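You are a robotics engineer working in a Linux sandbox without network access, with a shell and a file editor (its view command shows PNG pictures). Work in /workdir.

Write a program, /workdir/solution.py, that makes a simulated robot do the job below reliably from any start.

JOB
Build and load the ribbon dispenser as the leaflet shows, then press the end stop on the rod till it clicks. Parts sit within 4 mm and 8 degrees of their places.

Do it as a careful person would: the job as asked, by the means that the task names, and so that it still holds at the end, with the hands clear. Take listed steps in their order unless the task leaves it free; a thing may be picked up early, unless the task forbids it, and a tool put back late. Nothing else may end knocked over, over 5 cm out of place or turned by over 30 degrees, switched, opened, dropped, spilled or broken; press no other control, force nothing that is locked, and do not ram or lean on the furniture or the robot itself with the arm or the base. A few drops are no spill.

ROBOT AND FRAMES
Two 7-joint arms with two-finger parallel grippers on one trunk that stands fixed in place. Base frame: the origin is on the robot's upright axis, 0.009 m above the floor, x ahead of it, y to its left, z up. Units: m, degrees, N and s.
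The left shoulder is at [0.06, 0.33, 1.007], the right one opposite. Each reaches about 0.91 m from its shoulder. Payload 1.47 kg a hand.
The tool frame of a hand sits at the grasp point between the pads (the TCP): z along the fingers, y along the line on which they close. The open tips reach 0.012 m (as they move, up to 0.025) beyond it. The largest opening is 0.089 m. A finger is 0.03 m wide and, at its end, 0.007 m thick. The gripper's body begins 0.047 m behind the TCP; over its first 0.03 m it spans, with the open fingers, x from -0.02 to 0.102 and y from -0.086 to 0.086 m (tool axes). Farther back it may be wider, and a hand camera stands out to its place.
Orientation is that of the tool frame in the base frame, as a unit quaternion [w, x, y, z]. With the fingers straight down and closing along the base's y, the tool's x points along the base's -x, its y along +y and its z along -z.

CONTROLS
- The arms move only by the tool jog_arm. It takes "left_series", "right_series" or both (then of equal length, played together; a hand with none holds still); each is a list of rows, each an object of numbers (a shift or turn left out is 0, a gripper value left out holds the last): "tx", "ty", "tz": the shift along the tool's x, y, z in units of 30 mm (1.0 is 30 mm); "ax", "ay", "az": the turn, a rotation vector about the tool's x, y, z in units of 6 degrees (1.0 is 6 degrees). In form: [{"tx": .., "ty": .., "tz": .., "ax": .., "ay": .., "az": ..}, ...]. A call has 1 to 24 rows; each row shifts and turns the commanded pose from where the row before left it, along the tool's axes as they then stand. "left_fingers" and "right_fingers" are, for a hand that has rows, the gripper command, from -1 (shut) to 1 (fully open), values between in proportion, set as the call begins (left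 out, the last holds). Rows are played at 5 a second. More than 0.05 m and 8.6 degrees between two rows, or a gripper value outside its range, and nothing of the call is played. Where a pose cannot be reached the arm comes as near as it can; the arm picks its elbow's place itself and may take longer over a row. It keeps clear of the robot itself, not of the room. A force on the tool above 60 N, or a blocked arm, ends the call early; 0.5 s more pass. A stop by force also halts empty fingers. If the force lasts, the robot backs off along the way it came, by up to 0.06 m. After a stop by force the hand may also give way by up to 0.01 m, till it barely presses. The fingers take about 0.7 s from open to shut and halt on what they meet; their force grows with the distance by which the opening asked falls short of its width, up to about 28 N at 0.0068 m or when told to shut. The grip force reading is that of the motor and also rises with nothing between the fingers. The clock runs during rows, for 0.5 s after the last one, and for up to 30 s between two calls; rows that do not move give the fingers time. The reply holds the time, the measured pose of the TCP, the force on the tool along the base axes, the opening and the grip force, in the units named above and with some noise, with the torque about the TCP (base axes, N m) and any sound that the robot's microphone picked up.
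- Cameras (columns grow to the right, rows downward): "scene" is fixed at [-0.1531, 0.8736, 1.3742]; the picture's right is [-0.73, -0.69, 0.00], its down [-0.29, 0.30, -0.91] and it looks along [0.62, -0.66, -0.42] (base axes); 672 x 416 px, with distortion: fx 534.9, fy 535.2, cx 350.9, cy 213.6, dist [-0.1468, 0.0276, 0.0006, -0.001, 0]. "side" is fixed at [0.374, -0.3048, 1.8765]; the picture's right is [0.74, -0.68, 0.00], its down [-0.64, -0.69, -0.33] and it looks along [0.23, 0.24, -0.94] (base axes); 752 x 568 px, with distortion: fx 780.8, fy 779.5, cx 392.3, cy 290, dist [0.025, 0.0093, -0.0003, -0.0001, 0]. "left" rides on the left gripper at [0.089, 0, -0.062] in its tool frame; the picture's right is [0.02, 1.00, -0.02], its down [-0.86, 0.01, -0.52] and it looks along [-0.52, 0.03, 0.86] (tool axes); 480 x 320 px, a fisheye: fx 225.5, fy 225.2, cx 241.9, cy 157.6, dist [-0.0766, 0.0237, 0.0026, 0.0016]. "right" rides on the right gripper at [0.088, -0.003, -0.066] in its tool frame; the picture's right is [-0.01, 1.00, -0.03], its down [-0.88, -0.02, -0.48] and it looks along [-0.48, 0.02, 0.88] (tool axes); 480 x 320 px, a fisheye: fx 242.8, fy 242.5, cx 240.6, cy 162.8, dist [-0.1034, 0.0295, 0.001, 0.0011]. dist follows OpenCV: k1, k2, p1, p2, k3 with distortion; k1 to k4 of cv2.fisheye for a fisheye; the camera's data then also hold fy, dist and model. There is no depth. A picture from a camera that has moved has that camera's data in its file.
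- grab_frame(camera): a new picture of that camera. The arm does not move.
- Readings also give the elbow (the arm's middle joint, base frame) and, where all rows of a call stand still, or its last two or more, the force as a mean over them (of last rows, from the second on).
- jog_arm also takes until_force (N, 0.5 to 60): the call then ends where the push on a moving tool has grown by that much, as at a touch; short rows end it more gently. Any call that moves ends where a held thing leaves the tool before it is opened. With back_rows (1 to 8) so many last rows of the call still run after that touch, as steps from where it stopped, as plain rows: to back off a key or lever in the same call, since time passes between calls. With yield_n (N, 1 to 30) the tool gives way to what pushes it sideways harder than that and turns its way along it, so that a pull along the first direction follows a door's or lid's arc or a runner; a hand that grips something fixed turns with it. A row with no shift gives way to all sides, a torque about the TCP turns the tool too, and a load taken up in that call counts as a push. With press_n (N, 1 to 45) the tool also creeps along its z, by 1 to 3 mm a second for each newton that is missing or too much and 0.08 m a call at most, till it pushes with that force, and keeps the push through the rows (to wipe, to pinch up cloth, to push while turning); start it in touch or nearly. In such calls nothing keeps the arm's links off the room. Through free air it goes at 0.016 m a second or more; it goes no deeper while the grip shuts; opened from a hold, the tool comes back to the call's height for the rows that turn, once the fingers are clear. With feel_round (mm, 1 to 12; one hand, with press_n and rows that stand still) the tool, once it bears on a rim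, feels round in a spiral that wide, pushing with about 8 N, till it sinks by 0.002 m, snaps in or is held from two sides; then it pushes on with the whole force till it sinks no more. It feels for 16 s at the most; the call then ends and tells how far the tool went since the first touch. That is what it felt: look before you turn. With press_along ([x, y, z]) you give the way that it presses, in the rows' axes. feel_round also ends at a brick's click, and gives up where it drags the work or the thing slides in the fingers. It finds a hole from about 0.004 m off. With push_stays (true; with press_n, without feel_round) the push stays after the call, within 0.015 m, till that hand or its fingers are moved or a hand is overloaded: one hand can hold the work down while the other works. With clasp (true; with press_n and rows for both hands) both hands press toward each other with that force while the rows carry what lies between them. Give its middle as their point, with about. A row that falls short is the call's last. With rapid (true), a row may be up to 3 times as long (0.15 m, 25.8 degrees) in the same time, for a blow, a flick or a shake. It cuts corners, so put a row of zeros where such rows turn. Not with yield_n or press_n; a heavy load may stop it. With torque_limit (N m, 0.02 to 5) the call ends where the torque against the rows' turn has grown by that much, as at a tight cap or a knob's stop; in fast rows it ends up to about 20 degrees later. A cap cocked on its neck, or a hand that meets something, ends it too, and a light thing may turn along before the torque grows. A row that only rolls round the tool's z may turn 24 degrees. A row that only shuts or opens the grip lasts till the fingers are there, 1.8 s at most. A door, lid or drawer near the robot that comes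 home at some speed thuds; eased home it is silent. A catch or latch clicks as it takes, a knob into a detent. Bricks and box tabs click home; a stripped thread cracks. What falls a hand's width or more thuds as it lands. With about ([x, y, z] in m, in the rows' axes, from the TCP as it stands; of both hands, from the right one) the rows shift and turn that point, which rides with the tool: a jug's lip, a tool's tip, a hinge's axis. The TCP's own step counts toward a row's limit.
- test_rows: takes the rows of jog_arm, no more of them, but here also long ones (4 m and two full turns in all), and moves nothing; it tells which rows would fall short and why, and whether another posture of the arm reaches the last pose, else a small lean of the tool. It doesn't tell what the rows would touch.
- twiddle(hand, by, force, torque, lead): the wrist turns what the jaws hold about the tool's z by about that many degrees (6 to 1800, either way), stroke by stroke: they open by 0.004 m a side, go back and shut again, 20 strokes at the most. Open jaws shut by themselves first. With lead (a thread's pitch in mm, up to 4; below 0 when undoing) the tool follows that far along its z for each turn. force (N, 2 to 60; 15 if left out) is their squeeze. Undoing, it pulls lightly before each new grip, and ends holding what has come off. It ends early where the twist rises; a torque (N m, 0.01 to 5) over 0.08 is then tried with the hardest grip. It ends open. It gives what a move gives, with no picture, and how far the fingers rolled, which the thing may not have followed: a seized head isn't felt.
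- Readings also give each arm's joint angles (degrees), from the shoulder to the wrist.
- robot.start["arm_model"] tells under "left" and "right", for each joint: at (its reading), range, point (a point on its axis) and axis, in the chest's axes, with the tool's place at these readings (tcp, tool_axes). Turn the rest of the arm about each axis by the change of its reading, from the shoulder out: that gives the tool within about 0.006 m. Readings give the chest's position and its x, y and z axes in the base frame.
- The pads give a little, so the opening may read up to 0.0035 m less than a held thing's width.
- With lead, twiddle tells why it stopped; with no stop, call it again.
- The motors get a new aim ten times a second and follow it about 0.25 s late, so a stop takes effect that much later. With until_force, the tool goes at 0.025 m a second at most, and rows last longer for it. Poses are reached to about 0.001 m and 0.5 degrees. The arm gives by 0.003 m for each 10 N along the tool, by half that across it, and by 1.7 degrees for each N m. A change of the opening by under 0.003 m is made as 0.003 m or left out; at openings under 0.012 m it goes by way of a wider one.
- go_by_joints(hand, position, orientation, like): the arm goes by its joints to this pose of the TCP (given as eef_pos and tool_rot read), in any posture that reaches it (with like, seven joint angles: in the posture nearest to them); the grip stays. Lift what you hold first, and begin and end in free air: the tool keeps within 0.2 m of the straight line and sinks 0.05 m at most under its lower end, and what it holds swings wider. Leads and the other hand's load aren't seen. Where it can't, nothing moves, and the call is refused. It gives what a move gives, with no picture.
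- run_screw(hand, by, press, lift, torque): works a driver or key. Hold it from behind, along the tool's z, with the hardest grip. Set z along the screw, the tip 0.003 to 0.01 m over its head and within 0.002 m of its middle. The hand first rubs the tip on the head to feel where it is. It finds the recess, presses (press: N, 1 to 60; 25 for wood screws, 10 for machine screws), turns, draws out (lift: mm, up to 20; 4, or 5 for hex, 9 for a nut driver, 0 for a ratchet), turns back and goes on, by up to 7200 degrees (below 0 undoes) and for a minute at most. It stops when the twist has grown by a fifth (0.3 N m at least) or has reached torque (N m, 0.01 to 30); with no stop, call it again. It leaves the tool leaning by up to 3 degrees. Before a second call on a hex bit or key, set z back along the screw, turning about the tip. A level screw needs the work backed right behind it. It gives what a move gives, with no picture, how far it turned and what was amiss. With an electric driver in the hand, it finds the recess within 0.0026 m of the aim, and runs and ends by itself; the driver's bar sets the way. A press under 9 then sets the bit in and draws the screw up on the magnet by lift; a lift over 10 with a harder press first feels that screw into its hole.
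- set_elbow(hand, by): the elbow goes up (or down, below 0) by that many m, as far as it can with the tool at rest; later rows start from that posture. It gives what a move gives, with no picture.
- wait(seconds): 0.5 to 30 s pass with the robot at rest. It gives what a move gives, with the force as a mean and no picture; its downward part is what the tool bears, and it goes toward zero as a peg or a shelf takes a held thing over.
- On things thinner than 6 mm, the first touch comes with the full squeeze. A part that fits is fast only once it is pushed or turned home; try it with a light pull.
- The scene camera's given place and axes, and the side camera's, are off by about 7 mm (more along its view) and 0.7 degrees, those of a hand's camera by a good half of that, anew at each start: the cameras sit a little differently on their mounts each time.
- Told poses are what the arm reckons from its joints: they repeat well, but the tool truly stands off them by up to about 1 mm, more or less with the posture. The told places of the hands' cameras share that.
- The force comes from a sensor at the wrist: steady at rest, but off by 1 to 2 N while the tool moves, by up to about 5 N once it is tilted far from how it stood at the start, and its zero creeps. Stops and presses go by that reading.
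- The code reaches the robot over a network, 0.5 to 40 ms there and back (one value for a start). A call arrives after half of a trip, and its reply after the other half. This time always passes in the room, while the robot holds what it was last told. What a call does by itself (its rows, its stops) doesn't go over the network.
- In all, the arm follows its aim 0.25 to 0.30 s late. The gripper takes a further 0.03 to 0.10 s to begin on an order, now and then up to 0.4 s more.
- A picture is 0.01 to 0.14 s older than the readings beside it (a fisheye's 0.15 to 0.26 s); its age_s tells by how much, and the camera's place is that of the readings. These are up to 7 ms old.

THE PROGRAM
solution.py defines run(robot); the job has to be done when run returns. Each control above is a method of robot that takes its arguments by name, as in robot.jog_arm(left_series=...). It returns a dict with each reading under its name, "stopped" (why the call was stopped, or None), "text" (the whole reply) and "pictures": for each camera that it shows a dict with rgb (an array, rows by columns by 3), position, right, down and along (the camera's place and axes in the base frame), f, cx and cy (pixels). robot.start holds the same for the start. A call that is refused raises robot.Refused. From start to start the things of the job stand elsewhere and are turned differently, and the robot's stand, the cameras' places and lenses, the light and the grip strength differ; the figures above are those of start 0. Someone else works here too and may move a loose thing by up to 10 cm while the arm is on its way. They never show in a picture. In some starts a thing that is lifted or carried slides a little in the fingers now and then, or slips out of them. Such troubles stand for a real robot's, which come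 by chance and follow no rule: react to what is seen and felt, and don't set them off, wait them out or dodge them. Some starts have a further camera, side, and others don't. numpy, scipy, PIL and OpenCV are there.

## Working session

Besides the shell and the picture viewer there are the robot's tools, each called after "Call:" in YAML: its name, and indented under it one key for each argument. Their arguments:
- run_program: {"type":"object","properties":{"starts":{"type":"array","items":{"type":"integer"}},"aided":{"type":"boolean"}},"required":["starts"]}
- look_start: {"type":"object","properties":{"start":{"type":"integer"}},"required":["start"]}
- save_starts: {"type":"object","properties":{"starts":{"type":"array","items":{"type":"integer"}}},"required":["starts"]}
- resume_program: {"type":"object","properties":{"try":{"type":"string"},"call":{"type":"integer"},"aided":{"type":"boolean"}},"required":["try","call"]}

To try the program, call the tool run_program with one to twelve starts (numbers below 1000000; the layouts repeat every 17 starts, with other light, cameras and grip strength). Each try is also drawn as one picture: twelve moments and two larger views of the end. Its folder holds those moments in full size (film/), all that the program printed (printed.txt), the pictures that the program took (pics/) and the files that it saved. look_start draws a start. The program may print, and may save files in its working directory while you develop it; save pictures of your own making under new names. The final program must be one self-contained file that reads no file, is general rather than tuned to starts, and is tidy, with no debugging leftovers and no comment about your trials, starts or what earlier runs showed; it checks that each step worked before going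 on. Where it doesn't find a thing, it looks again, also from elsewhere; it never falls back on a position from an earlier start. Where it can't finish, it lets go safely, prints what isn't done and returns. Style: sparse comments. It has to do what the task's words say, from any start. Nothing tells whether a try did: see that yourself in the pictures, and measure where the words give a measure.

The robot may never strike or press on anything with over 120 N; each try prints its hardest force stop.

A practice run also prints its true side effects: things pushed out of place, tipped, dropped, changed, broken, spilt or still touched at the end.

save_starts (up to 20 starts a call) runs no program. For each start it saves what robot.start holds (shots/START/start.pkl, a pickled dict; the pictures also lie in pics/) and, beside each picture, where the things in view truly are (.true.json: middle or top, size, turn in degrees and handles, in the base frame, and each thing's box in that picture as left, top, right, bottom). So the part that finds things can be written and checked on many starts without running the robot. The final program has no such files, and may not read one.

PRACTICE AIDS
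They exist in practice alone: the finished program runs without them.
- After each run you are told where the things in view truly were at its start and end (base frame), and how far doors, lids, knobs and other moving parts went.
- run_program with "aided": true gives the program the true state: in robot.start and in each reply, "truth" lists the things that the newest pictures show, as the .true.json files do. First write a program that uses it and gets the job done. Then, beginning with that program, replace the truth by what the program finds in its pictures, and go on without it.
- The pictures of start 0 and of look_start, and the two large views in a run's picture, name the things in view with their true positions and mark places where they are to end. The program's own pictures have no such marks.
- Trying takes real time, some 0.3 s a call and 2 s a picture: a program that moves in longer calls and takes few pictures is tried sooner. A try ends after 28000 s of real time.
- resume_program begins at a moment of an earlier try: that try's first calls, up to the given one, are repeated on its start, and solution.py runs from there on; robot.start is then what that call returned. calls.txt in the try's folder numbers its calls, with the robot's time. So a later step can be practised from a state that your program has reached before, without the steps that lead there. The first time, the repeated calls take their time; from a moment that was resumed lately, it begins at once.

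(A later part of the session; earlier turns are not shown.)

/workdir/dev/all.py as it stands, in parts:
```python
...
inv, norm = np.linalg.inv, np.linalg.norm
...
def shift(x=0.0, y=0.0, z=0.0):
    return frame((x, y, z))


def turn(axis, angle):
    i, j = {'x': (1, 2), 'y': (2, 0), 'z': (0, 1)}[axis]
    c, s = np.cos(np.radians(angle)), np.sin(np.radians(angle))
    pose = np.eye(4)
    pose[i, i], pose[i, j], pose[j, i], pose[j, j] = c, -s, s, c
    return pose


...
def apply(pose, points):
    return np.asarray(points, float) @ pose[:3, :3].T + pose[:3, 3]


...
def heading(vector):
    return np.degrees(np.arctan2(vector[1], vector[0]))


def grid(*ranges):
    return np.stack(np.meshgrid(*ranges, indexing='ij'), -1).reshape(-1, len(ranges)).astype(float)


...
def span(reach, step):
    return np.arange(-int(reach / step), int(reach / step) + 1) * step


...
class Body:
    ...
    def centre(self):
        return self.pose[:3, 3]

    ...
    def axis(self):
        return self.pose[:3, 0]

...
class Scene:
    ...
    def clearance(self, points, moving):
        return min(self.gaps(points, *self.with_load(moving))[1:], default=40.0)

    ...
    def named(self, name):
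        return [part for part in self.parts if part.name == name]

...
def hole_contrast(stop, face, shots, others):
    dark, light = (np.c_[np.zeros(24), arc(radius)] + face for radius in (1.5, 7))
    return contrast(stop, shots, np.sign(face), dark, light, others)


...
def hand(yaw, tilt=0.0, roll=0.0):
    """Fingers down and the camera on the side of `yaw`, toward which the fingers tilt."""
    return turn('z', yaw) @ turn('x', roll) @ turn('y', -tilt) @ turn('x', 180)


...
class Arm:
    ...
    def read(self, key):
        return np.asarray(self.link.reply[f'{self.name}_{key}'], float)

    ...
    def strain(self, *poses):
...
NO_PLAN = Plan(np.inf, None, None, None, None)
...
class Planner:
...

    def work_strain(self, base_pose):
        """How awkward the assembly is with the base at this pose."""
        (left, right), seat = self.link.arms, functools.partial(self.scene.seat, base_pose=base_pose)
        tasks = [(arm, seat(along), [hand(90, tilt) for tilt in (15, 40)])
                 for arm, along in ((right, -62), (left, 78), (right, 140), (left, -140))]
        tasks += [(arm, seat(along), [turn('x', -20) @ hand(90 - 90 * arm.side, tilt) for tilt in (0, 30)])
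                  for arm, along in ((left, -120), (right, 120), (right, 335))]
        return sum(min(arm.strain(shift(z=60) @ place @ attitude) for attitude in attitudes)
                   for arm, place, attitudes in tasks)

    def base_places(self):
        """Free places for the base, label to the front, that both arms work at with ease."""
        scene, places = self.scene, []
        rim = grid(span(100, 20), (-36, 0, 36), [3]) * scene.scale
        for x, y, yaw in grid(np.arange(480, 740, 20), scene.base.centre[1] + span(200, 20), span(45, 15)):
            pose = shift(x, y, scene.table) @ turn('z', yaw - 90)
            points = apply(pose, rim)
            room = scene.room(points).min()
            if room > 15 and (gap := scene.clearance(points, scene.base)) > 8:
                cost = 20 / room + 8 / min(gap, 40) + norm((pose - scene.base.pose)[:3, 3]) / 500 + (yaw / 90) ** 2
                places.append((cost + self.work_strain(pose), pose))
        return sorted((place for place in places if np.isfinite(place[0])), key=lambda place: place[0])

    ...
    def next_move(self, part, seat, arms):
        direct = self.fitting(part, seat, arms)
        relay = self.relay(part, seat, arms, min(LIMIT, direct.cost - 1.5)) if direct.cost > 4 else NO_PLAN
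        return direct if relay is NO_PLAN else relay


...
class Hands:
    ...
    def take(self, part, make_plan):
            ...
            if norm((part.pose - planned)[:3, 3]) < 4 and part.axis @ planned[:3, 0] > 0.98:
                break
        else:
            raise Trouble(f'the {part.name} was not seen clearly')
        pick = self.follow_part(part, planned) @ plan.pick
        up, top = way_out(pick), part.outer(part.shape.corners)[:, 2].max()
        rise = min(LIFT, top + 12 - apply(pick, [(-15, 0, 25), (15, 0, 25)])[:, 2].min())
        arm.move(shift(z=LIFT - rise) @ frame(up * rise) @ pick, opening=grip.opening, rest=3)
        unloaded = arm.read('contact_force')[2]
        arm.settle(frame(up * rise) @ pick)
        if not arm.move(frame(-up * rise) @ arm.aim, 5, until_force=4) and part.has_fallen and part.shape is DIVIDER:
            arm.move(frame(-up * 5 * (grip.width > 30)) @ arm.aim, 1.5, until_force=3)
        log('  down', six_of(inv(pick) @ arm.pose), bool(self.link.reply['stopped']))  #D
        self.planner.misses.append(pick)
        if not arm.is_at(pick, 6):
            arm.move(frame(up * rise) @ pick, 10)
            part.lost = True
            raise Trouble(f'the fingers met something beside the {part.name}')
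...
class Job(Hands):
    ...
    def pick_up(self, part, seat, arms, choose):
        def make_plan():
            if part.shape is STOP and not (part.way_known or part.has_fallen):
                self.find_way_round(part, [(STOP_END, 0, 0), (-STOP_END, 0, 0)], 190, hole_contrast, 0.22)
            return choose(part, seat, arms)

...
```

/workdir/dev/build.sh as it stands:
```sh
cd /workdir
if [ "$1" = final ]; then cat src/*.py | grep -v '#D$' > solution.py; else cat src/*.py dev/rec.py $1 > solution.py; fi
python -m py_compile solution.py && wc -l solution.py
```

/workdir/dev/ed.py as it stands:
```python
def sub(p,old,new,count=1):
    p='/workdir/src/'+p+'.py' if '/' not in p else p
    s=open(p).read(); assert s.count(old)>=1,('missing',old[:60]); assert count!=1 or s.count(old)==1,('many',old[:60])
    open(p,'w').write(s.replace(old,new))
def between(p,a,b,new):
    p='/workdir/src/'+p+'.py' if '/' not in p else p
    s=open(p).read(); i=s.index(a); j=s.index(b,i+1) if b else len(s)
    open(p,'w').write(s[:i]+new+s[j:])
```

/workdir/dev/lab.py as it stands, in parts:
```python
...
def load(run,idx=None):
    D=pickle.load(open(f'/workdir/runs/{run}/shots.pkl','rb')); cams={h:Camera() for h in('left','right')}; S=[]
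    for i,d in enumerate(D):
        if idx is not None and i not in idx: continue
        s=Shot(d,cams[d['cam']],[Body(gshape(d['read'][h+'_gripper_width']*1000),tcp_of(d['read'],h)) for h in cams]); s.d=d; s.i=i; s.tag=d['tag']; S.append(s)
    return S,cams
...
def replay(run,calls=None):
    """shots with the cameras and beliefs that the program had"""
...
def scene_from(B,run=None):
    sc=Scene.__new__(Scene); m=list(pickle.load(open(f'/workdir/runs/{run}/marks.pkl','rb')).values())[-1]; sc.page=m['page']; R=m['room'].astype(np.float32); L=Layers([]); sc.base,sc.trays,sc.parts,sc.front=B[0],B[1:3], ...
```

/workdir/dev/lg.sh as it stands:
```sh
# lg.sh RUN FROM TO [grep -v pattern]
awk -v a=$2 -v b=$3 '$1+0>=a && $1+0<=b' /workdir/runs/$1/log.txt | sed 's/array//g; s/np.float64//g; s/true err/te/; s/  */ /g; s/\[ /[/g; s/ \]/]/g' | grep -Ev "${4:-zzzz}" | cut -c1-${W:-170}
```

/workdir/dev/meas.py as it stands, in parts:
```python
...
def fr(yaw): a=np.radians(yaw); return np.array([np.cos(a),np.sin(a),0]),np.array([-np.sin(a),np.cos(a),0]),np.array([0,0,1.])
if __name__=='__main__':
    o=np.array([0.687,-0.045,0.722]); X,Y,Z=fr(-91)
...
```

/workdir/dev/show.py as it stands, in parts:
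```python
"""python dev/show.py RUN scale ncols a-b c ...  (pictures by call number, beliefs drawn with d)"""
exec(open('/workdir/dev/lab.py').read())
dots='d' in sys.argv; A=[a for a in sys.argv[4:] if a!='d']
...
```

```bash
cd /workdir; ls runs | tr '\n' ' '; df -h /workdir | tail -1; cat dev/rec.py; cat > /tmp/t10.py <<'E'
exec(open('/workdir/dev/lab.py').read())
import types
def jobof(run,call=None):
    D=pickle.load(open(f'/workdir/runs/{run}/shots.pkl','rb'))
    c=call or next(d['call'] for d in D if len(d['belief'])>10) if any(len(d['belief'])>10 for d in D) else D[-1]['call']
    S=replay(run,[c]); sc=scene_from(S[0].B,run)
    job=Job(types.SimpleNamespace(start=S[0].d['read'])); job.scene=sc; link=job.link; link.page=sc.page; job.planner=Planner(link,sc)
    return job,S
if __name__=='__main__':
  for run in sys.argv[1:]:
    job,S=jobof(run); sc=job.scene; P=job.planner
    t=time.time(); pl=P.base_places(); print(run,'base',sc.base.centre[:2].round(),'trays',[t.centre[:2].round() for t in sc.trays],len(pl),[(round(c,2),q[:2,3].round(),round(heading(q[:3,0]))) for c,q in pl[:1]],round(time.time()-t,1))
E
python /tmp/t10.py 022_start10 022_start3
```

```text
002_start0 003_start0 004_start14 005_start14 006_start14 007_start8 008_start13 009_start13 010_start13 011_start13 012_start20 012_start21 012_start22 012_start23 012_start24 012_start25 012_start26 012_start27 012_start28 012_start29 012_start32 012_start35 013_start20 013_start21 013_start23 013_start26 013_start27 013_start29 013_start33 013_start34 014_start0 014_start13 015_start0 016_start0 016_start13 016_start14 016_start8 017_start0 017_start1 017_start14 017_start2 017_start4 017_start6 018_start6 019_start0 019_start3 019_start6 020_start0 020_start3 020_start6 021_start0 021_start3 022_start10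 022_start11 022_start12 022_start15 022_start3 022_start5 022_start7 022_start9 /dev/vda        252G  4.7G   77G   6% /
import pickle, time, traceback
np.set_printoptions(precision=1, suppress=True, linewidth=250, legacy='1.25')
_log = open('log.txt', 'w'); REC = None
def log(*a):
    print(REC.n if REC else '', *a, file=_log, flush=True)
    if REC and a[0] in ('==', ' take'): REC.tag = str(a[1])[:12]
    if REC and a[0] == '==' and REC.job.order:
        j = REC.job; sc = j.scene
        REC.marks[REC.n] = dict(B=[(b.name, b.pose, b.scale) for b in sc.bodies], flags=[(b.way_known, b.lost) for b in sc.bodies], title=a[1], front=sc.front, state=(j.site, j.clicked), order=j.order, page=j.link.page,
            table=sc.table, room=np.minimum(sc.dbg, 255).astype(np.uint8), arms=[(a.camera.pose, a.camera.white, a.camera.wood, a.aim) for a in j.link.arms])
def true_err(b):
    key = {'base': 'dispenser base', 'rod': 'dispenser rod', 'stop': 'end stop', 'divider': 'divider'}.get(b.name, b.name + ' ribbon reel')
    c = b.outer({'base': (0, 0, 27.9), 'divider': (0, 0, -6.45), 'rod': (2, 0, 0), 'stop': (-1.2, 0, 0)}.get(b.name, (0, 0, 0)))
    for s in REC.shots[::-1][:25]:
        T = [c - np.array(t['centre']) * 1000 for t in s['truth'] or [] if t['name'] == key]
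        if T and (b.name != 'divider' or min(map(norm, T)) < 12): return min(T, key=norm)
class Rec:
    def __init__(s, robot):
        s.robot, s.start, s.Refused, s.shots, s.last, s.tag, s.n = robot, robot.start, robot.Refused, [], robot.start, '', 0; s.marks = {}
    def __getattr__(s, name):
        def call(**a):
            r = getattr(s.robot, name)(**a)
            s.n += 1
            if name == 'grab_frame':
                d = dict(r['pictures'][a['camera']]); d.update(cam=a['camera'], tag=s.tag, truth=r.get('truth'), call=s.n,
                    read={k: v for k, v in s.last.items() if k not in ('pictures', 'text', 'truth')})
                sc = s.job.scene
                d['belief'] = [(b.name, b.pose, b.scale) for b in sc.bodies] if sc else []
                d['cams'] = {a.name: (a.camera.pose, a.camera.white, a.camera.wood) for a in s.job.link.arms}
                s.shots.append(d)
            else:
                s.last = r
                x = [k for k in r if 'reach' in k or 'approached' in k]
                if r.get('heard'): x.append(r['heard'])
                if r['stopped'] and 'as much as was asked' not in r['stopped']: x.append(r['stopped'])
                if x: log('  !', name, x)
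            return r
        return call
def run(robot):
    global REC
    REC = Rec(robot); t = time.time()
    try:
        REC.job = Job(REC)
        if 'MARK' in globals(): restore(REC.job)
        REC.job.run()
    except Exception:
        log(traceback.format_exc()); print('CRASH')
    finally:
        log('END', REC.job.clicked, 'robot', round(REC.last['time']), 'real', round(time.time() - t), 'cpu', round(time.process_time())); pickle.dump(REC.shots, open('shots.pkl', 'wb')); pickle.dump(REC.marks, open('marks.pkl', 'wb'))
def restore(j):
    import base64, zlib
    m = pickle.loads(zlib.decompress(base64.b64decode(MARK))); sc = j.scene = Scene.__new__(Scene); REC.n = m['n']
    B = [Body(SHAPES[n] if n else TRAYS[k - 1], p, s, n) for k, (n, p, s) in enumerate(m['B'])]
    sc.base, sc.trays, sc.parts, sc.table, sc.scale, sc.dbg = B[0], B[1:3], B[3:], m['table'], B[0].scale, m['room'].astype(np.float32)
    sc.front, sc.page = m['front'], m['page']; j.site, j.clicked = m['state']; j.inspected = 'check' not in m['title']
    for b, f in zip(B, m['flags']): b.way_known, b.lost = f
    L = Layers([]); sc.room = lambda p: sample(sc.dbg, L.cells(p)[None])[0]
    j.order, j.link.page, j.planner = m['order'], m['page'], Planner(j.link, sc)
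    for a, x in zip(j.link.arms, m['arms']): a.camera.pose, a.camera.white, a.camera.wood, a.aim = x
022_start10 base [656. 296.] trays [array([578., 526.]), array([690.,  -4.])] 0 [] 0.8
022_start3 base [661. 164.] trays [array([648., 358.]), array([ 672., -225.])] 102 [(np.float64(0.83), array([620.,  64.]), -90)] 1.3
```

```bash
cd /workdir; python - <<'E'
import json,glob
for n in range(17):
    T={}
    for f in glob.glob(f'shots/{n}/**/*.true.json',recursive=True):
        d=json.load(open(f))
        L=d if isinstance(d,list) else d.get('things',d)
        for t in L: T[t['name']]=t
    print(n,*[(k[:9],[round(1000*x) for x in T[k]['centre'][:2]],round(T[k].get('yaw',0))) for k in T if 'tray' in k or 'base' in k or 'leaf' in k])
E
ls shots/10 shots/10/pics
```

```text
0 ('dispenser', [705, 38], -153) ('reel tray', [636, 289], -58)
1 ('dispenser', [743, 33], -39) ('reel tray', [700, 289], -101)
2 ('dispenser', [744, 57], -142) ('divider t', [699, -192], -89) ('reel tray', [692, 328], -85)
3 ('dispenser', [661, 165], -27) ('reel tray', [648, 358], -84)
4 ('dispenser', [724, -52], 57) ('divider t', [634, -396], -92)
5 ('dispenser', [683, 142], -16)
6 ('dispenser', [729, 123], 110) ('reel tray', [719, 380], -128)
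7 ('dispenser', [705, 93], 9) ('reel tray', [619, 319], -85)
8 ('dispenser', [672, -50], 88) ('divider t', [641, -329], -95)
9 ('dispenser', [720, -142], 143)
10 ('dispenser', [657, 296], -174) ('reel tray', [579, 527], -100)
11 ('dispenser', [713, -28], -5) ('divider t', [621, -295], -115) ('reel tray', [706, 211], -112)
12 ('dispenser', [665, -235], -167) ('reel tray', [716, 95], -110) ('divider t', [615, -514], -73)
13 ('dispenser', [700, -102], -116) ('reel tray', [714, 159], -91) ('divider t', [620, -364], -101)
14 ('dispenser', [687, -45], -91) ('divider t', [610, -337], -89)
15 ('dispenser', [735, -127], -139)
16 ('dispenser', [695, 57], 179) ('reel tray', [655, 283], -81)
shots/10:
pics
start.pkl

shots/10/pics:
000_left.json
000_left.png
000_left.true.json
000_right.json
000_right.png
000_right.true.json
000_scene.json
000_scene.png
000_scene.true.json
000_side.json
000_side.png
000_side.true.json
```

```bash
cd /workdir; cat > /tmp/t11.py <<'E'
__name__='x'
exec(open('/tmp/t10.py').read())
job,S=jobof('022_start10'); sc=scene=job.scene; P=job.planner
(left,right)=job.link.arms
rim = grid(span(100, 20), (-36, 0, 36), [3]) * scene.scale
print(sc.table,sc.page, sc.front)
for x, y, yaw in grid(np.arange(440, 740, 20), scene.base.centre[1] + span(200, 20), span(60, 15)):
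    pose = shift(x, y, scene.table) @ turn('z', yaw - 90)
    points = apply(pose, rim)
    room = scene.room(points).min()
    if room > 15 and (gap := scene.clearance(points, scene.base)) > 8:
        seat=functools.partial(scene.seat, base_pose=pose)
        tasks = [(arm, seat(along), [hand(90, tilt) for tilt in (15, 40)])
                 for arm, along in ((right, -62), (left, 78), (right, 140), (left, -140))]
        tasks += [(arm, seat(along), [turn('x', -20) @ hand(90 - 90 * arm.side, tilt) for tilt in (0, 30)])
                  for arm, along in ((left, -120), (right, 120), (right, 335))]
        if x<640: print(x,round(y),yaw,round(room),round(gap),np.array([min(arm.strain(shift(z=60) @ place @ attitude) for attitude in attitudes) for arm, place, attitudes in tasks]))
E
python /tmp/t11.py | head -70; grep -E "place" runs/022_*/log.txt | cut -c1-250
```

```text
717.7848861913875 [[  0.01   0.5   -0.86 812.11]
 [ -1.     0.01  -0.01 346.41]
 [  0.     0.86   0.5  717.78]
 [  0.     0.     0.     1.  ]] (np.float64(-0.2), np.float64(528.0))
540.0 296 15.0 18 38 [ inf 0.01 0.01 0.   0.    inf 0.44]
540.0 316 15.0 22 18 [ inf 0.01 0.06 0.   0.    inf 0.54]
560.0 236 15.0 26 14 [0.24 0.01 0.01 0.   0.    inf 0.53]
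560.0 256 0.0 17 30 [ inf 0.01 0.01 0.   0.   0.15 0.01]
560.0 256 15.0 30 30 [0.42 0.01 0.01 0.   0.    inf 0.61]
560.0 276 0.0 21 50 [ inf 0.   0.02 0.   0.   0.21 0.01]
560.0 276 15.0 34 45 [0.7  0.01 0.01 0.   0.    inf 0.7 ]
560.0 296 0.0 25 36 [ inf 0.   0.01 0.   0.   0.31 0.01]
560.0 296 15.0 38 35 [ inf 0.01 0.06 0.   0.    inf  inf]
560.0 316 0.0 29 16 [ inf 0.   0.05 0.   0.   0.45 0.04]
560.0 316 15.0 42 15 [ inf 0.01 0.15 0.   0.    inf  inf]
560.0 316 30.0 18 21 [0.69 0.02 0.04 0.01 0.    inf  inf]
580.0 236 0.0 33 10 [ inf 0.01 0.01 0.   0.   0.18 0.01]
580.0 236 15.0 46 10 [0.33 0.01 0.01 0.   0.    inf  inf]
580.0 256 -15.0 16 24 [ inf 0.   0.02 0.01 0.   0.14 0.01]
580.0 256 0.0 37 30 [ inf 0.   0.01 0.   0.   0.26 0.01]
580.0 256 15.0 50 25 [0.57 0.01 0.01 0.   0.    inf  inf]
580.0 256 30.0 26 25 [0.15 0.02 0.02 0.01 0.01  inf  inf]
580.0 276 -15.0 20 44 [ inf 0.   0.02 0.01 0.   0.14 0.02]
580.0 276 0.0 41 50 [ inf 0.   0.01 0.   0.   0.38 0.04]
580.0 276 15.0 54 45 [ inf 0.01 0.06 0.   0.    inf  inf]
580.0 276 30.0 30 45 [0.3  0.02 0.03 0.01 0.    inf  inf]
580.0 296 -15.0 23 34 [ inf 0.   0.03 0.01 0.   0.13 0.02]
580.0 296 0.0 45 32 [ inf 0.   0.04 0.   0.   0.54 0.09]
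580.0 296 15.0 58 31 [ inf 0.01 0.14 0.   0.    inf  inf]
580.0 296 30.0 34 37 [0.55 0.02 0.03 0.01 0.    inf  inf]
580.0 316 -15.0 27 15 [ inf 0.   0.1  0.01 0.   0.13 0.02]
580.0 316 0.0 49 12 [ inf 0.   0.14 0.   0.   0.76 0.1 ]
580.0 316 15.0 62 11 [ inf 0.01 0.14 0.   0.    inf  inf]
580.0 316 30.0 38 18 [ inf 0.02 0.03 0.01 0.    inf  inf]
580.0 316 45.0 19 30 [0.35 0.02 0.15 0.02 0.01  inf  inf]
580.0 336 45.0 22 11 [0.66 0.02 0.32 0.02 0.01  inf  inf]
600.0 236 0.0 53 9 [ inf 0.   0.01 0.   0.   0.35 0.06]
600.0 236 45.0 22 13 [0.01 0.02 0.02 0.03 0.02  inf  inf]
600.0 256 -30.0 19 26 [ inf 0.   0.02 0.01 0.09 0.16 0.03]
600.0 256 -15.0 35 24 [ inf 0.   0.02 0.01 0.   0.13 0.01]
600.0 256 0.0 57 29 [ inf 0.   0.01 0.   0.   0.48 0.09]
600.0 256 15.0 70 24 [0.77 0.01 0.07 0.   0.    inf  inf]
600.0 256 30.0 46 25 [0.23 0.02 0.02 0.01 0.01  inf  inf]
600.0 256 45.0 26 33 [0.02 0.02 0.03 0.02 0.01  inf  inf]
600.0 276 -30.0 23 46 [ inf 0.   0.03 0.01 0.09 0.15 0.03]
600.0 276 -15.0 39 44 [ inf 0.   0.02 0.01 0.01 0.13 0.01]
600.0 276 0.0 61 48 [ inf 0.   0.04 0.   0.   0.66 0.1 ]
600.0 276 15.0 74 44 [ inf 0.01 0.13 0.   0.    inf  inf]
600.0 276 30.0 50 45 [0.44 0.02 0.02 0.01 0.    inf  inf]
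600.0 276 45.0 30 53 [0.1  0.02 0.08 0.02 0.01  inf  inf]
600.0 276 60.0 17 67 [0.02 0.02  inf 0.03 0.03  inf  inf]
600.0 296 -45.0 17 31 [ inf 0.02 0.33 0.02 0.18 0.1  0.05]
600.0 296 -30.0 27 27 [ inf 0.01 0.12 0.01 0.09 0.14 0.03]
600.0 296 -15.0 43 31 [ inf 0.   0.08 0.01 0.01 0.14 0.02]
600.0 296 0.0 65 29 [ inf 0.   0.13 0.   0.    inf 0.1 ]
600.0 296 15.0 78 28 [ inf 0.01 0.13 0.   0.    inf  inf]
600.0 296 30.0 54 34 [ inf 0.02 0.02 0.01 0.    inf  inf]
600.0 296 45.0 34 46 [0.27 0.02 0.18 0.02 0.01  inf  inf]
600.0 296 60.0 21 65 [0.09 0.02  inf 0.03 0.02  inf  inf]
600.0 316 -60.0 18 21 [ inf 0.03  inf 0.02 0.3  0.01 0.  ]
600.0 316 -45.0 21 11 [ inf 0.02 0.62 0.02 0.19 0.09 0.05]
600.0 316 -15.0 47 11 [ inf 0.   0.17 0.01 0.01 0.19 0.02]
600.0 316 0.0 69 9 [ inf 0.   0.18 0.   0.    inf 0.1 ]
600.0 316 30.0 58 14 [ inf 0.02 0.05 0.01 0.    inf  inf]
600.0 316 45.0 38 27 [0.54 0.02 0.35 0.02 0.01  inf  inf]
600.0 316 60.0 25 45 [0.25 0.02  inf 0.03 0.02  inf  inf]
600.0 336 60.0 29 26 [0.51 0.02  inf 0.03 0.02  inf  inf]
620.0 216 -60.0 18 19 [ inf 0.02 0.06 0.02  inf 0.04 0.01]
620.0 236 -60.0 22 30 [ inf 0.02 0.19 0.02 0.71 0.04 0.01]
620.0 236 -45.0 25 14 [ inf 0.01 0.03 0.02 0.54 0.13 0.05]
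runs/022_start10/log.txt:84   place [] now [655.6 296.8 718. ] -174 inf
runs/022_start10/log.txt:84 TROUBLE no place was found for the base 
runs/022_start10/log.txt:84   place [] now [655.6 296.8 718. ] -174 inf
runs/022_start10/log.txt:84 TROUBLE no place was found for the base 
runs/022_start10/log.txt:84   place [] now [655.6 296.8 718. ] -174 inf
runs/022_start10/log.txt:84 TROUBLE no place was found for the base 
runs/022_start10/log.txt:84   place [] now [655.6 296.8 718. ] -174 inf
runs/022_start10/log.txt:84 TROUBLE no place was found for the base 
runs/022_start10/log.txt:84   place [] now [655.6 296.8 718. ] -174 inf
runs/022_start10/log.txt:84 TROUBLE no place was found for the base 
runs/022_start10/log.txt:84   place [] now [655.6 296.8 718. ] -174 inf
runs/022_start10/log.txt:84 TROUBLE no place was found for the base 
runs/022_start10/log.txt:84   place [] now [655.6 296.8 718. ] -174 inf
runs/022_start10/log.txt:84 TROUBLE no place was found for the base 
runs/022_start11/log.txt:85   place [(0.96, array([640. ,  -6.4]), -90), (1.03, array([600. ,  -6.4]), -90)] now [713.3 -26.4 721.9] -5 inf
runs/022_start11/log.txt:85   place [(0.96, array([640. ,  -6.4]), -90), (1.03, array([600. ,  -6.4]), -90)] now [713.3 -26.4 721.9] -5 inf
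runs/022_start11/log.txt:117   place [(1.02, array([640. ,  -5.2]), -90), (1.09, array([600. ,  -5.2]), -90)] now [748.5  14.8 721.6] -5 inf
runs/022_start11/log.txt:117   place [(1.02, array([640. ,  -5.2]), -90), (1.09, array([600. ,  -5.2]), -90)] now [748.5  14.8 721.6] -5 inf
runs/022_start11/log.txt:143   place [(0.8, array([640. ,  -5.1]), -90), (0.87, array([600. ,  -5.1]), -90)] now [639.7  -5.1 721.7] -89 0.29
runs/022_start11/log.txt:619   place [(0.87, array([640. ,  -7.3]), -90), (0.9, array([600. ,  -7.3]), -90)] now [638.1 -27.3 721.2] -90 0.3
runs/022_start12/log.txt:85   place [(1.09, array([ 620. , -114.6]), -90), (1.13, array([ 620. , -134.6]), -90)] now [ 665.7 -234.6  715.7] -167 inf
runs/022_start12/log.txt:85   place [(1.09, array([ 620. , -114.6]), -90), (1.13, array([ 620. , -134.6]), -90)] now [ 665.7 -234.6  715.7] -167 inf
runs/022_start12/log.txt:110   place [(0.83, array([ 620. , -115.6]), -90), (0.95, array([ 600. , -115.6]), -90)] now [ 618.8 -115.6  713.4] -90 0.32
runs/022_start12/log.txt:255   place [(0.87, array([ 620. , -120.5]), -90), (0.96, array([ 600. , -120.5]), -90)] now [ 621.4 -140.5  715.6] -90 0.51
runs/022_start15/log.txt:85   place [(1.42, array([ 620. , -126.7]), -90), (1.5, array([ 620. , -146.7]), -90)] now [ 734.  -126.7  731.5] -139 inf
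runs/022_start15/log.txt:85   place [(1.42, array([ 620. , -126.7]), -90), (1.5, array([ 620. , -146.7]), -90)] now [ 734.  -126.7  731.5] -139 inf
runs/022_start15/log.txt:110   place [(1.2, array([ 620. , -127.1]), -90), (1.31, array([ 620. , -147.1]), -90)] now [ 617.6 -127.1  730.9] -90 0.37
runs/022_start3/log.txt:87   place [(0.83, array([620. ,  63.8]), -90), (0.83, array([600. ,  63.8]), -90)] now [659.8 163.8 722.8] -27 inf
runs/022_start3/log.txt:87   place [(0.83, array([620. ,  63.8]), -90), (0.83, array([600. ,  63.8]), -90)] now [659.8 163.8 722.8] -27 inf
runs/022_start3/log.txt:112   place [(0.62, array([620. ,  63.5]), -90), (0.64, array([600. ,  63.5]), -90)] now [619.   63.5 722.5] -90 0.2
runs/022_start3/log.txt:316   place [(0.63, array([620. ,  43.1]), -90), (0.66, array([620. ,  63.1]), -90)] now [622.   43.1 723.7] -89 0.18
runs/022_start5/log.txt:86   place [(1.0, array([620. ,  62.7]), -90), (1.05, array([640. ,  42.7]), -90)] now [683.  142.7 727.6] -15 inf
runs/022_start5/log.txt:86   place [(1.0, array([620. ,  62.7]), -90), (1.05, array([640. ,  42.7]), -90)] now [683.  142.7 727.6] -15 inf
runs/022_start5/log.txt:113   place [(0.79, array([620. ,  61.8]), -90), (0.87, array([620. ,  41.8]), -90)] now [621.1  61.8 727.5] -90 0.23
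runs/022_start7/log.txt:85   place [(0.93, array([620. ,  52.2]), -90), (0.95, array([620. ,  72.2]), -90)] now [704.5  92.2 713.7] 8 inf
runs/022_start7/log.txt:85   place [(0.93, array([620. ,  52.2]), -90), (0.95, array([620. ,  72.2]), -90)] now [704.5  92.2 713.7] 8 inf
runs/022_start7/log.txt:133   place [(0.93, array([620. ,  52.6]), -90), (0.95, array([620. ,  72.6]), -90)] now [704.6  92.6 713.8] 8 inf
runs/022_start7/log.txt:133   place [(0.93, array([620. ,  52.6]), -90), (0.95, array([620. ,  72.6]), -90)] now [704.6  92.6 713.8] 8 inf
runs/022_start7/log.txt:158   place [(0.75, array([620. ,  52.8]), -90), (0.82, array([620. ,  72.8]), -90)] now [621.3  52.8 713.4] -90 0.19
runs/022_start7/log.txt:415   place [(1.36, array([600. ,  40.8]), -90), (1.37, array([600. ,  60.8]), -90)] now [600.2  40.8 713.1] -93 0.1
runs/022_start9/log.txt:85   place [(1.65, array([ 620. , -162.6]), -90), (1.68, array([ 600. , -162.6]), -90)] now [ 720.4 -142.6  725.9] 143 inf
runs/022_start9/log.txt:85   place [(1.65, array([ 620. , -162.6]), -90), (1.68, array([ 600. , -162.6]), -90)] now [ 720.4 -142.6  725.9] 143 inf
runs/022_start9/log.txt:111   place [(1.44, array([ 620. , -162.3]), -90), (1.49, array([ 600. , -162.3]), -90)] now [ 621.1 -162.3  726. ] -90 0.77
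runs/022_start9/log.txt:318   place [(1.48, array([ 620. , -163.1]), -90), (1.5, array([ 600. , -163.1]), -90)] now [ 620.8 -183.1  725.5] -90 1.19
```

View /workdir/shots/10/pics/000_side.png

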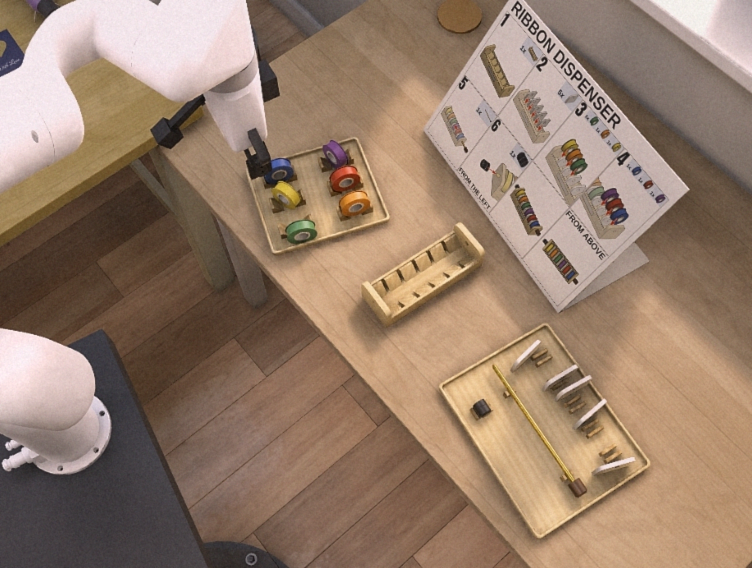

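```bash
cd /workdir; cat > /tmp/e8.py <<'E'
exec(open('/workdir/dev/ed.py').read())
between('70_plan','    def work_strain','    def base_places','''    def work_strain(self, base_pose):
        """How awkward the assembly is with the base at this pose; the far bays can be left to the other arm."""
        def strain(arm, along, attitudes):
            return min(arm.strain(shift(z=60) @ self.scene.seat(along, base_pose) @ attitude) for attitude in attitudes)

        (left, right), across = self.link.arms, [hand(90, tilt) for tilt in (15, 40)]
        total = sum(strain(arm, -140 * arm.side, across) + min(strain(arm, 70 * arm.side, across), 2) for arm in (left, right))
        return total + sum(strain(arm, along, [turn('x', -20) @ hand(90 - 90 * arm.side, tilt) for tilt in (0, 30)])
                           for arm, along in ((left, -120), (right, 120), (right, 335)))

''')
sub('55_read','(1.5, 7))','(1.5, 6.3))')
sub('90_job','hole_contrast, 0.22','hole_contrast, 0.3')
sub('80_hands',"        unloaded = arm.read('contact_force')[2]\n","        unloaded = arm.read('contact_force')[2]  #D\n")
E
python /tmp/e8.py; python /tmp/t10.py 022_start10 022_start3 022_start12 022_start9; python /tmp/t3.py; grep -h "mark stop" runs/0{16,17,22}*/log.txt | awk '{print $NF}' | cut -c1-5 | tr '\n' ' '
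```

```text
022_start10 base [656. 296.] trays [array([578., 526.]), array([690.,  -4.])] 42 [(np.float64(3.0), array([620., 276.]), -105)] 0.9
022_start3 base [661. 164.] trays [array([648., 358.]), array([ 672., -225.])] 113 [(np.float64(0.85), array([600.,  64.]), -90)] 1.3
022_start12 base [ 664. -236.] trays [array([718.,  94.]), array([ 614., -514.])] 61 [(np.float64(1.07), array([ 620., -116.]), -90)] 1.7
022_start9 base [ 720. -142.] trays [array([729.,  71.]), array([ 600., -516.])] 27 [(np.float64(1.57), array([ 620., -162.]), -90)] 1.3
div -1.0 18.3 s (np.float64(6.24), 'right', 40, array([-18.08,   3.95]), array([ 570.  , -130.  ,  738.45]), array([0., 1., 0.]))
red 0.2 s (np.float64(0.42), 'left', 17, array([0.13, 0.38]), array([639.6 , -11.95, 747.9 ]), array([0., 0., 1.]))
blue 0.3 s (np.float64(0.48), 'left', 17, array([10.07,  0.5 ]), array([639.6 , -11.95, 747.9 ]), array([0., 0., 1.]))
rod 0.0 s (np.float64(0.31), 'right', 20, array([-0.74,  0.01]), array([640.59,  28.72, 747.9 ]), array([0., 0., 1.]))
stop 30.4 s (np.float64(1.44), 'right', 20, array([-3.48,  0.03]), array([550.  ,  90.  , 720.43]), array([0., 0., 1.]))
rod 0.0 s (np.float64(0.82), 'right', 20, array([ 0.74, -0.01]), array([640.59,  28.72, 747.9 ]), array([0., 0., 1.]))
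stop 0.2 s (np.float64(2.05), 'left', 20, array([ 13.32, -10.01]), array([643.28, 138.86, 747.9 ]), array([0., 0., 1.]))
rod relay 4.0 s (np.float64(1.27), 'right', 20, array([9.26, 0.01]), array([550.  ,  90.  , 720.14]), array([0., 0., 1.]))
stop fallen 32.0 s (np.float64(2.67), 'right', 20, array([-16.52,  -0.03]), array([550.  ,  90.  , 720.43]), array([0., 0., 1.]))
reel flat 25.1 s (np.float64(1.88), 'left', 50, array([-20.,   0.]), array([550.  ,  90.  , 735.08]), array([0., 0., 1.]))
30 [(np.float64(0.83), array([620.  ,  32.38]), -90), (np.float64(0.83), array([640.  ,  32.38]), -90), (np.float64(0.91), array([600.  ,  32.38]), -90)] 0.8977007865905762
base 0.2 s (np.float64(1.35), 'left', 68, array([0., 0.]), array([640.  ,  32.38, 710.21]), array([0., 0., 1.]))
['setting the base', 'fitting divider 5', 'loading the red reel', 'loading the orange reel', 'loading the yellow reel', 'loading the green reel', 'loading the blue reel', 'loading the purple reel', 'checking the dispenser', 'threading the rod', 'putting on the end stop', 'pressing the end stop home']
0.094 0.197 0.971 0.940 0.974 0.127 0.184 0.194 0.854 0.169 0.166 0.906 0.159 0.886 0.959 0.929 0.892 0.903 0.011 
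```

```bash
cd /workdir; W=170 bash dev/lg.sh 022_start12 520 900 'xxxx' | grep -E "==|stop|TROUBLE" | head -60
```

```text
557 == checking the dispenser
567 == putting on the end stop
572 track stop 0.58 [3.5 -1.5 -0.2] te [1.4 -4.5 0.1]
572 mark stop (10.2, 0, 0) right 0.12764501571655273
572 take stop right 1.18 w 20 yaw -73 -90 tilt roll [-2.2 0.2] [560. 20. 725.9]
577 track stop 0.57 [-2.7 1.6 -0.] te [-2.1 -0.7 0.1]
597 track stop 0.56 [-9.9 -2.2 -0.8] te [-0.9 -2.1 3.1]
597 take stop left 0.53 w 20 yaw 89 90 tilt roll [0.4 0.] [620. -32.8 752.4]
603 track stop 0.59 [3.1 5.9 -0.1] te [2.2 3.8 3.]
603 take stop left 0.52 w 20 yaw 90 90 tilt roll [1.2 0.] [620. -32.8 752.4]
608 track stop 0.66 [0. -0.2 -0.5] te [2.2 3.6 2.6]
713 TROUBLE the end stop did not go onto the rod 
725 track stop 0.58 [-4.5 3.3 0.2] te [2.5 4.5 5.2]
725 == checking the dispenser
735 == threading the rod
```

```bash
cd /workdir; sed -i 's/hole_contrast, 0.3)/hole_contrast, 0.33)/' src/90_job.py; cat > /tmp/t12.py <<'E'
__name__='x'
exec(open('/tmp/t10.py').read())
def show(tag,f):
    t=time.time(); p=f()
    print(tag,round(time.time()-t,1),'s',None if p is NO_PLAN else (round(p.cost,2),p.arm.name,round(p.grip.width),np.degrees(np.arcsin(p.pick[2,:2])),p.goal[:3,3],p.goal[2,:3]))
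    return p
for run,lo in (('022_start5',231),('022_start7',900),('022_start7',600)):
    D=pickle.load(open(f'/workdir/runs/{run}/shots.pkl','rb')); c=min((d['call'] for d in D),key=lambda c:abs(c-lo)); del D
    job,S=jobof(run,c); sc=job.scene; P=job.planner
    print(run,c)
    for d in sc.named('divider'):
        if d not in sc.fitted:
            for k in range(3):
                p=show(f'div {d.centre.round()} {d.axis.round(1)}',lambda:P.next_move(d,sc.seat(62),None))
                if p is NO_PLAN or norm((p.goal-sc.seat(62))[:3,3])<1: break
                d.pose=p.goal
E
python /tmp/t12.py
```

```text
022_start5 231
div [ 676. -274.  759.] [ 0.4  0.9 -0. ] 7.6 s (np.float64(1.02), 'right', 59, array([-0.17, -0.  ]), array([ 520.  , -100.  ,  754.72]), array([0., 0., 1.]))
div [ 520. -100.  755.] [0. 1. 0.] 0.1 s (np.float64(0.54), 'right', 6, array([10.,  0.]), array([619.66, -12.26, 766.68]), array([-0., -0.,  1.]))
div [ 680. -252.  759.] [0.4 0.9 0. ] 0.1 s (np.float64(0.47), 'right', 6, array([ 9.61, -0.42]), array([619.66, -12.26, 766.68]), array([-0., -0.,  1.]))
022_start7 901
div [700.  -0. 717.] [-0. -0. -1.] 31.7 s (np.float64(9.99), 'right', 58, array([-0.92, -0.02]), array([ 610.  , -350.  ,  716.39]), array([-1.,  0.,  0.]))
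div [ 610. -350.  716.] [-0. -0. -1.] 9.9 s (np.float64(3.81), 'right', 58, array([-20.,   0.]), array([700.  ,   0.  , 740.14]), array([0., 0., 1.]))
div [700.   0. 740.] [0. 1. 0.] 0.1 s (np.float64(0.66), 'left', 6, array([20.,  0.]), array([595.62, -17.55, 751.82]), array([-0., -0.,  1.]))
022_start7 600
div [700.  -0. 717.] [-0. -0. -1.] 32.6 s (np.float64(9.99), 'right', 58, array([-0.82,  0.3 ]), array([ 610.  , -350.  ,  716.39]), array([-1.,  0.,  0.]))
div [ 610. -350.  716.] [-0. -0. -1.] 10.7 s (np.float64(3.81), 'right', 58, array([-20.,   0.]), array([700.  ,   0.  , 740.14]), array([0., 0., 1.]))
div [700.   0. 740.] [0. 1. 0.] 0.1 s (np.float64(0.66), 'left', 6, array([20.,  0.]), array([595.62, -17.55, 751.82]), array([-0., -0.,  1.]))
```

```bash
cd /workdir; bash dev/build.sh
```

```text
2143 solution.py
```

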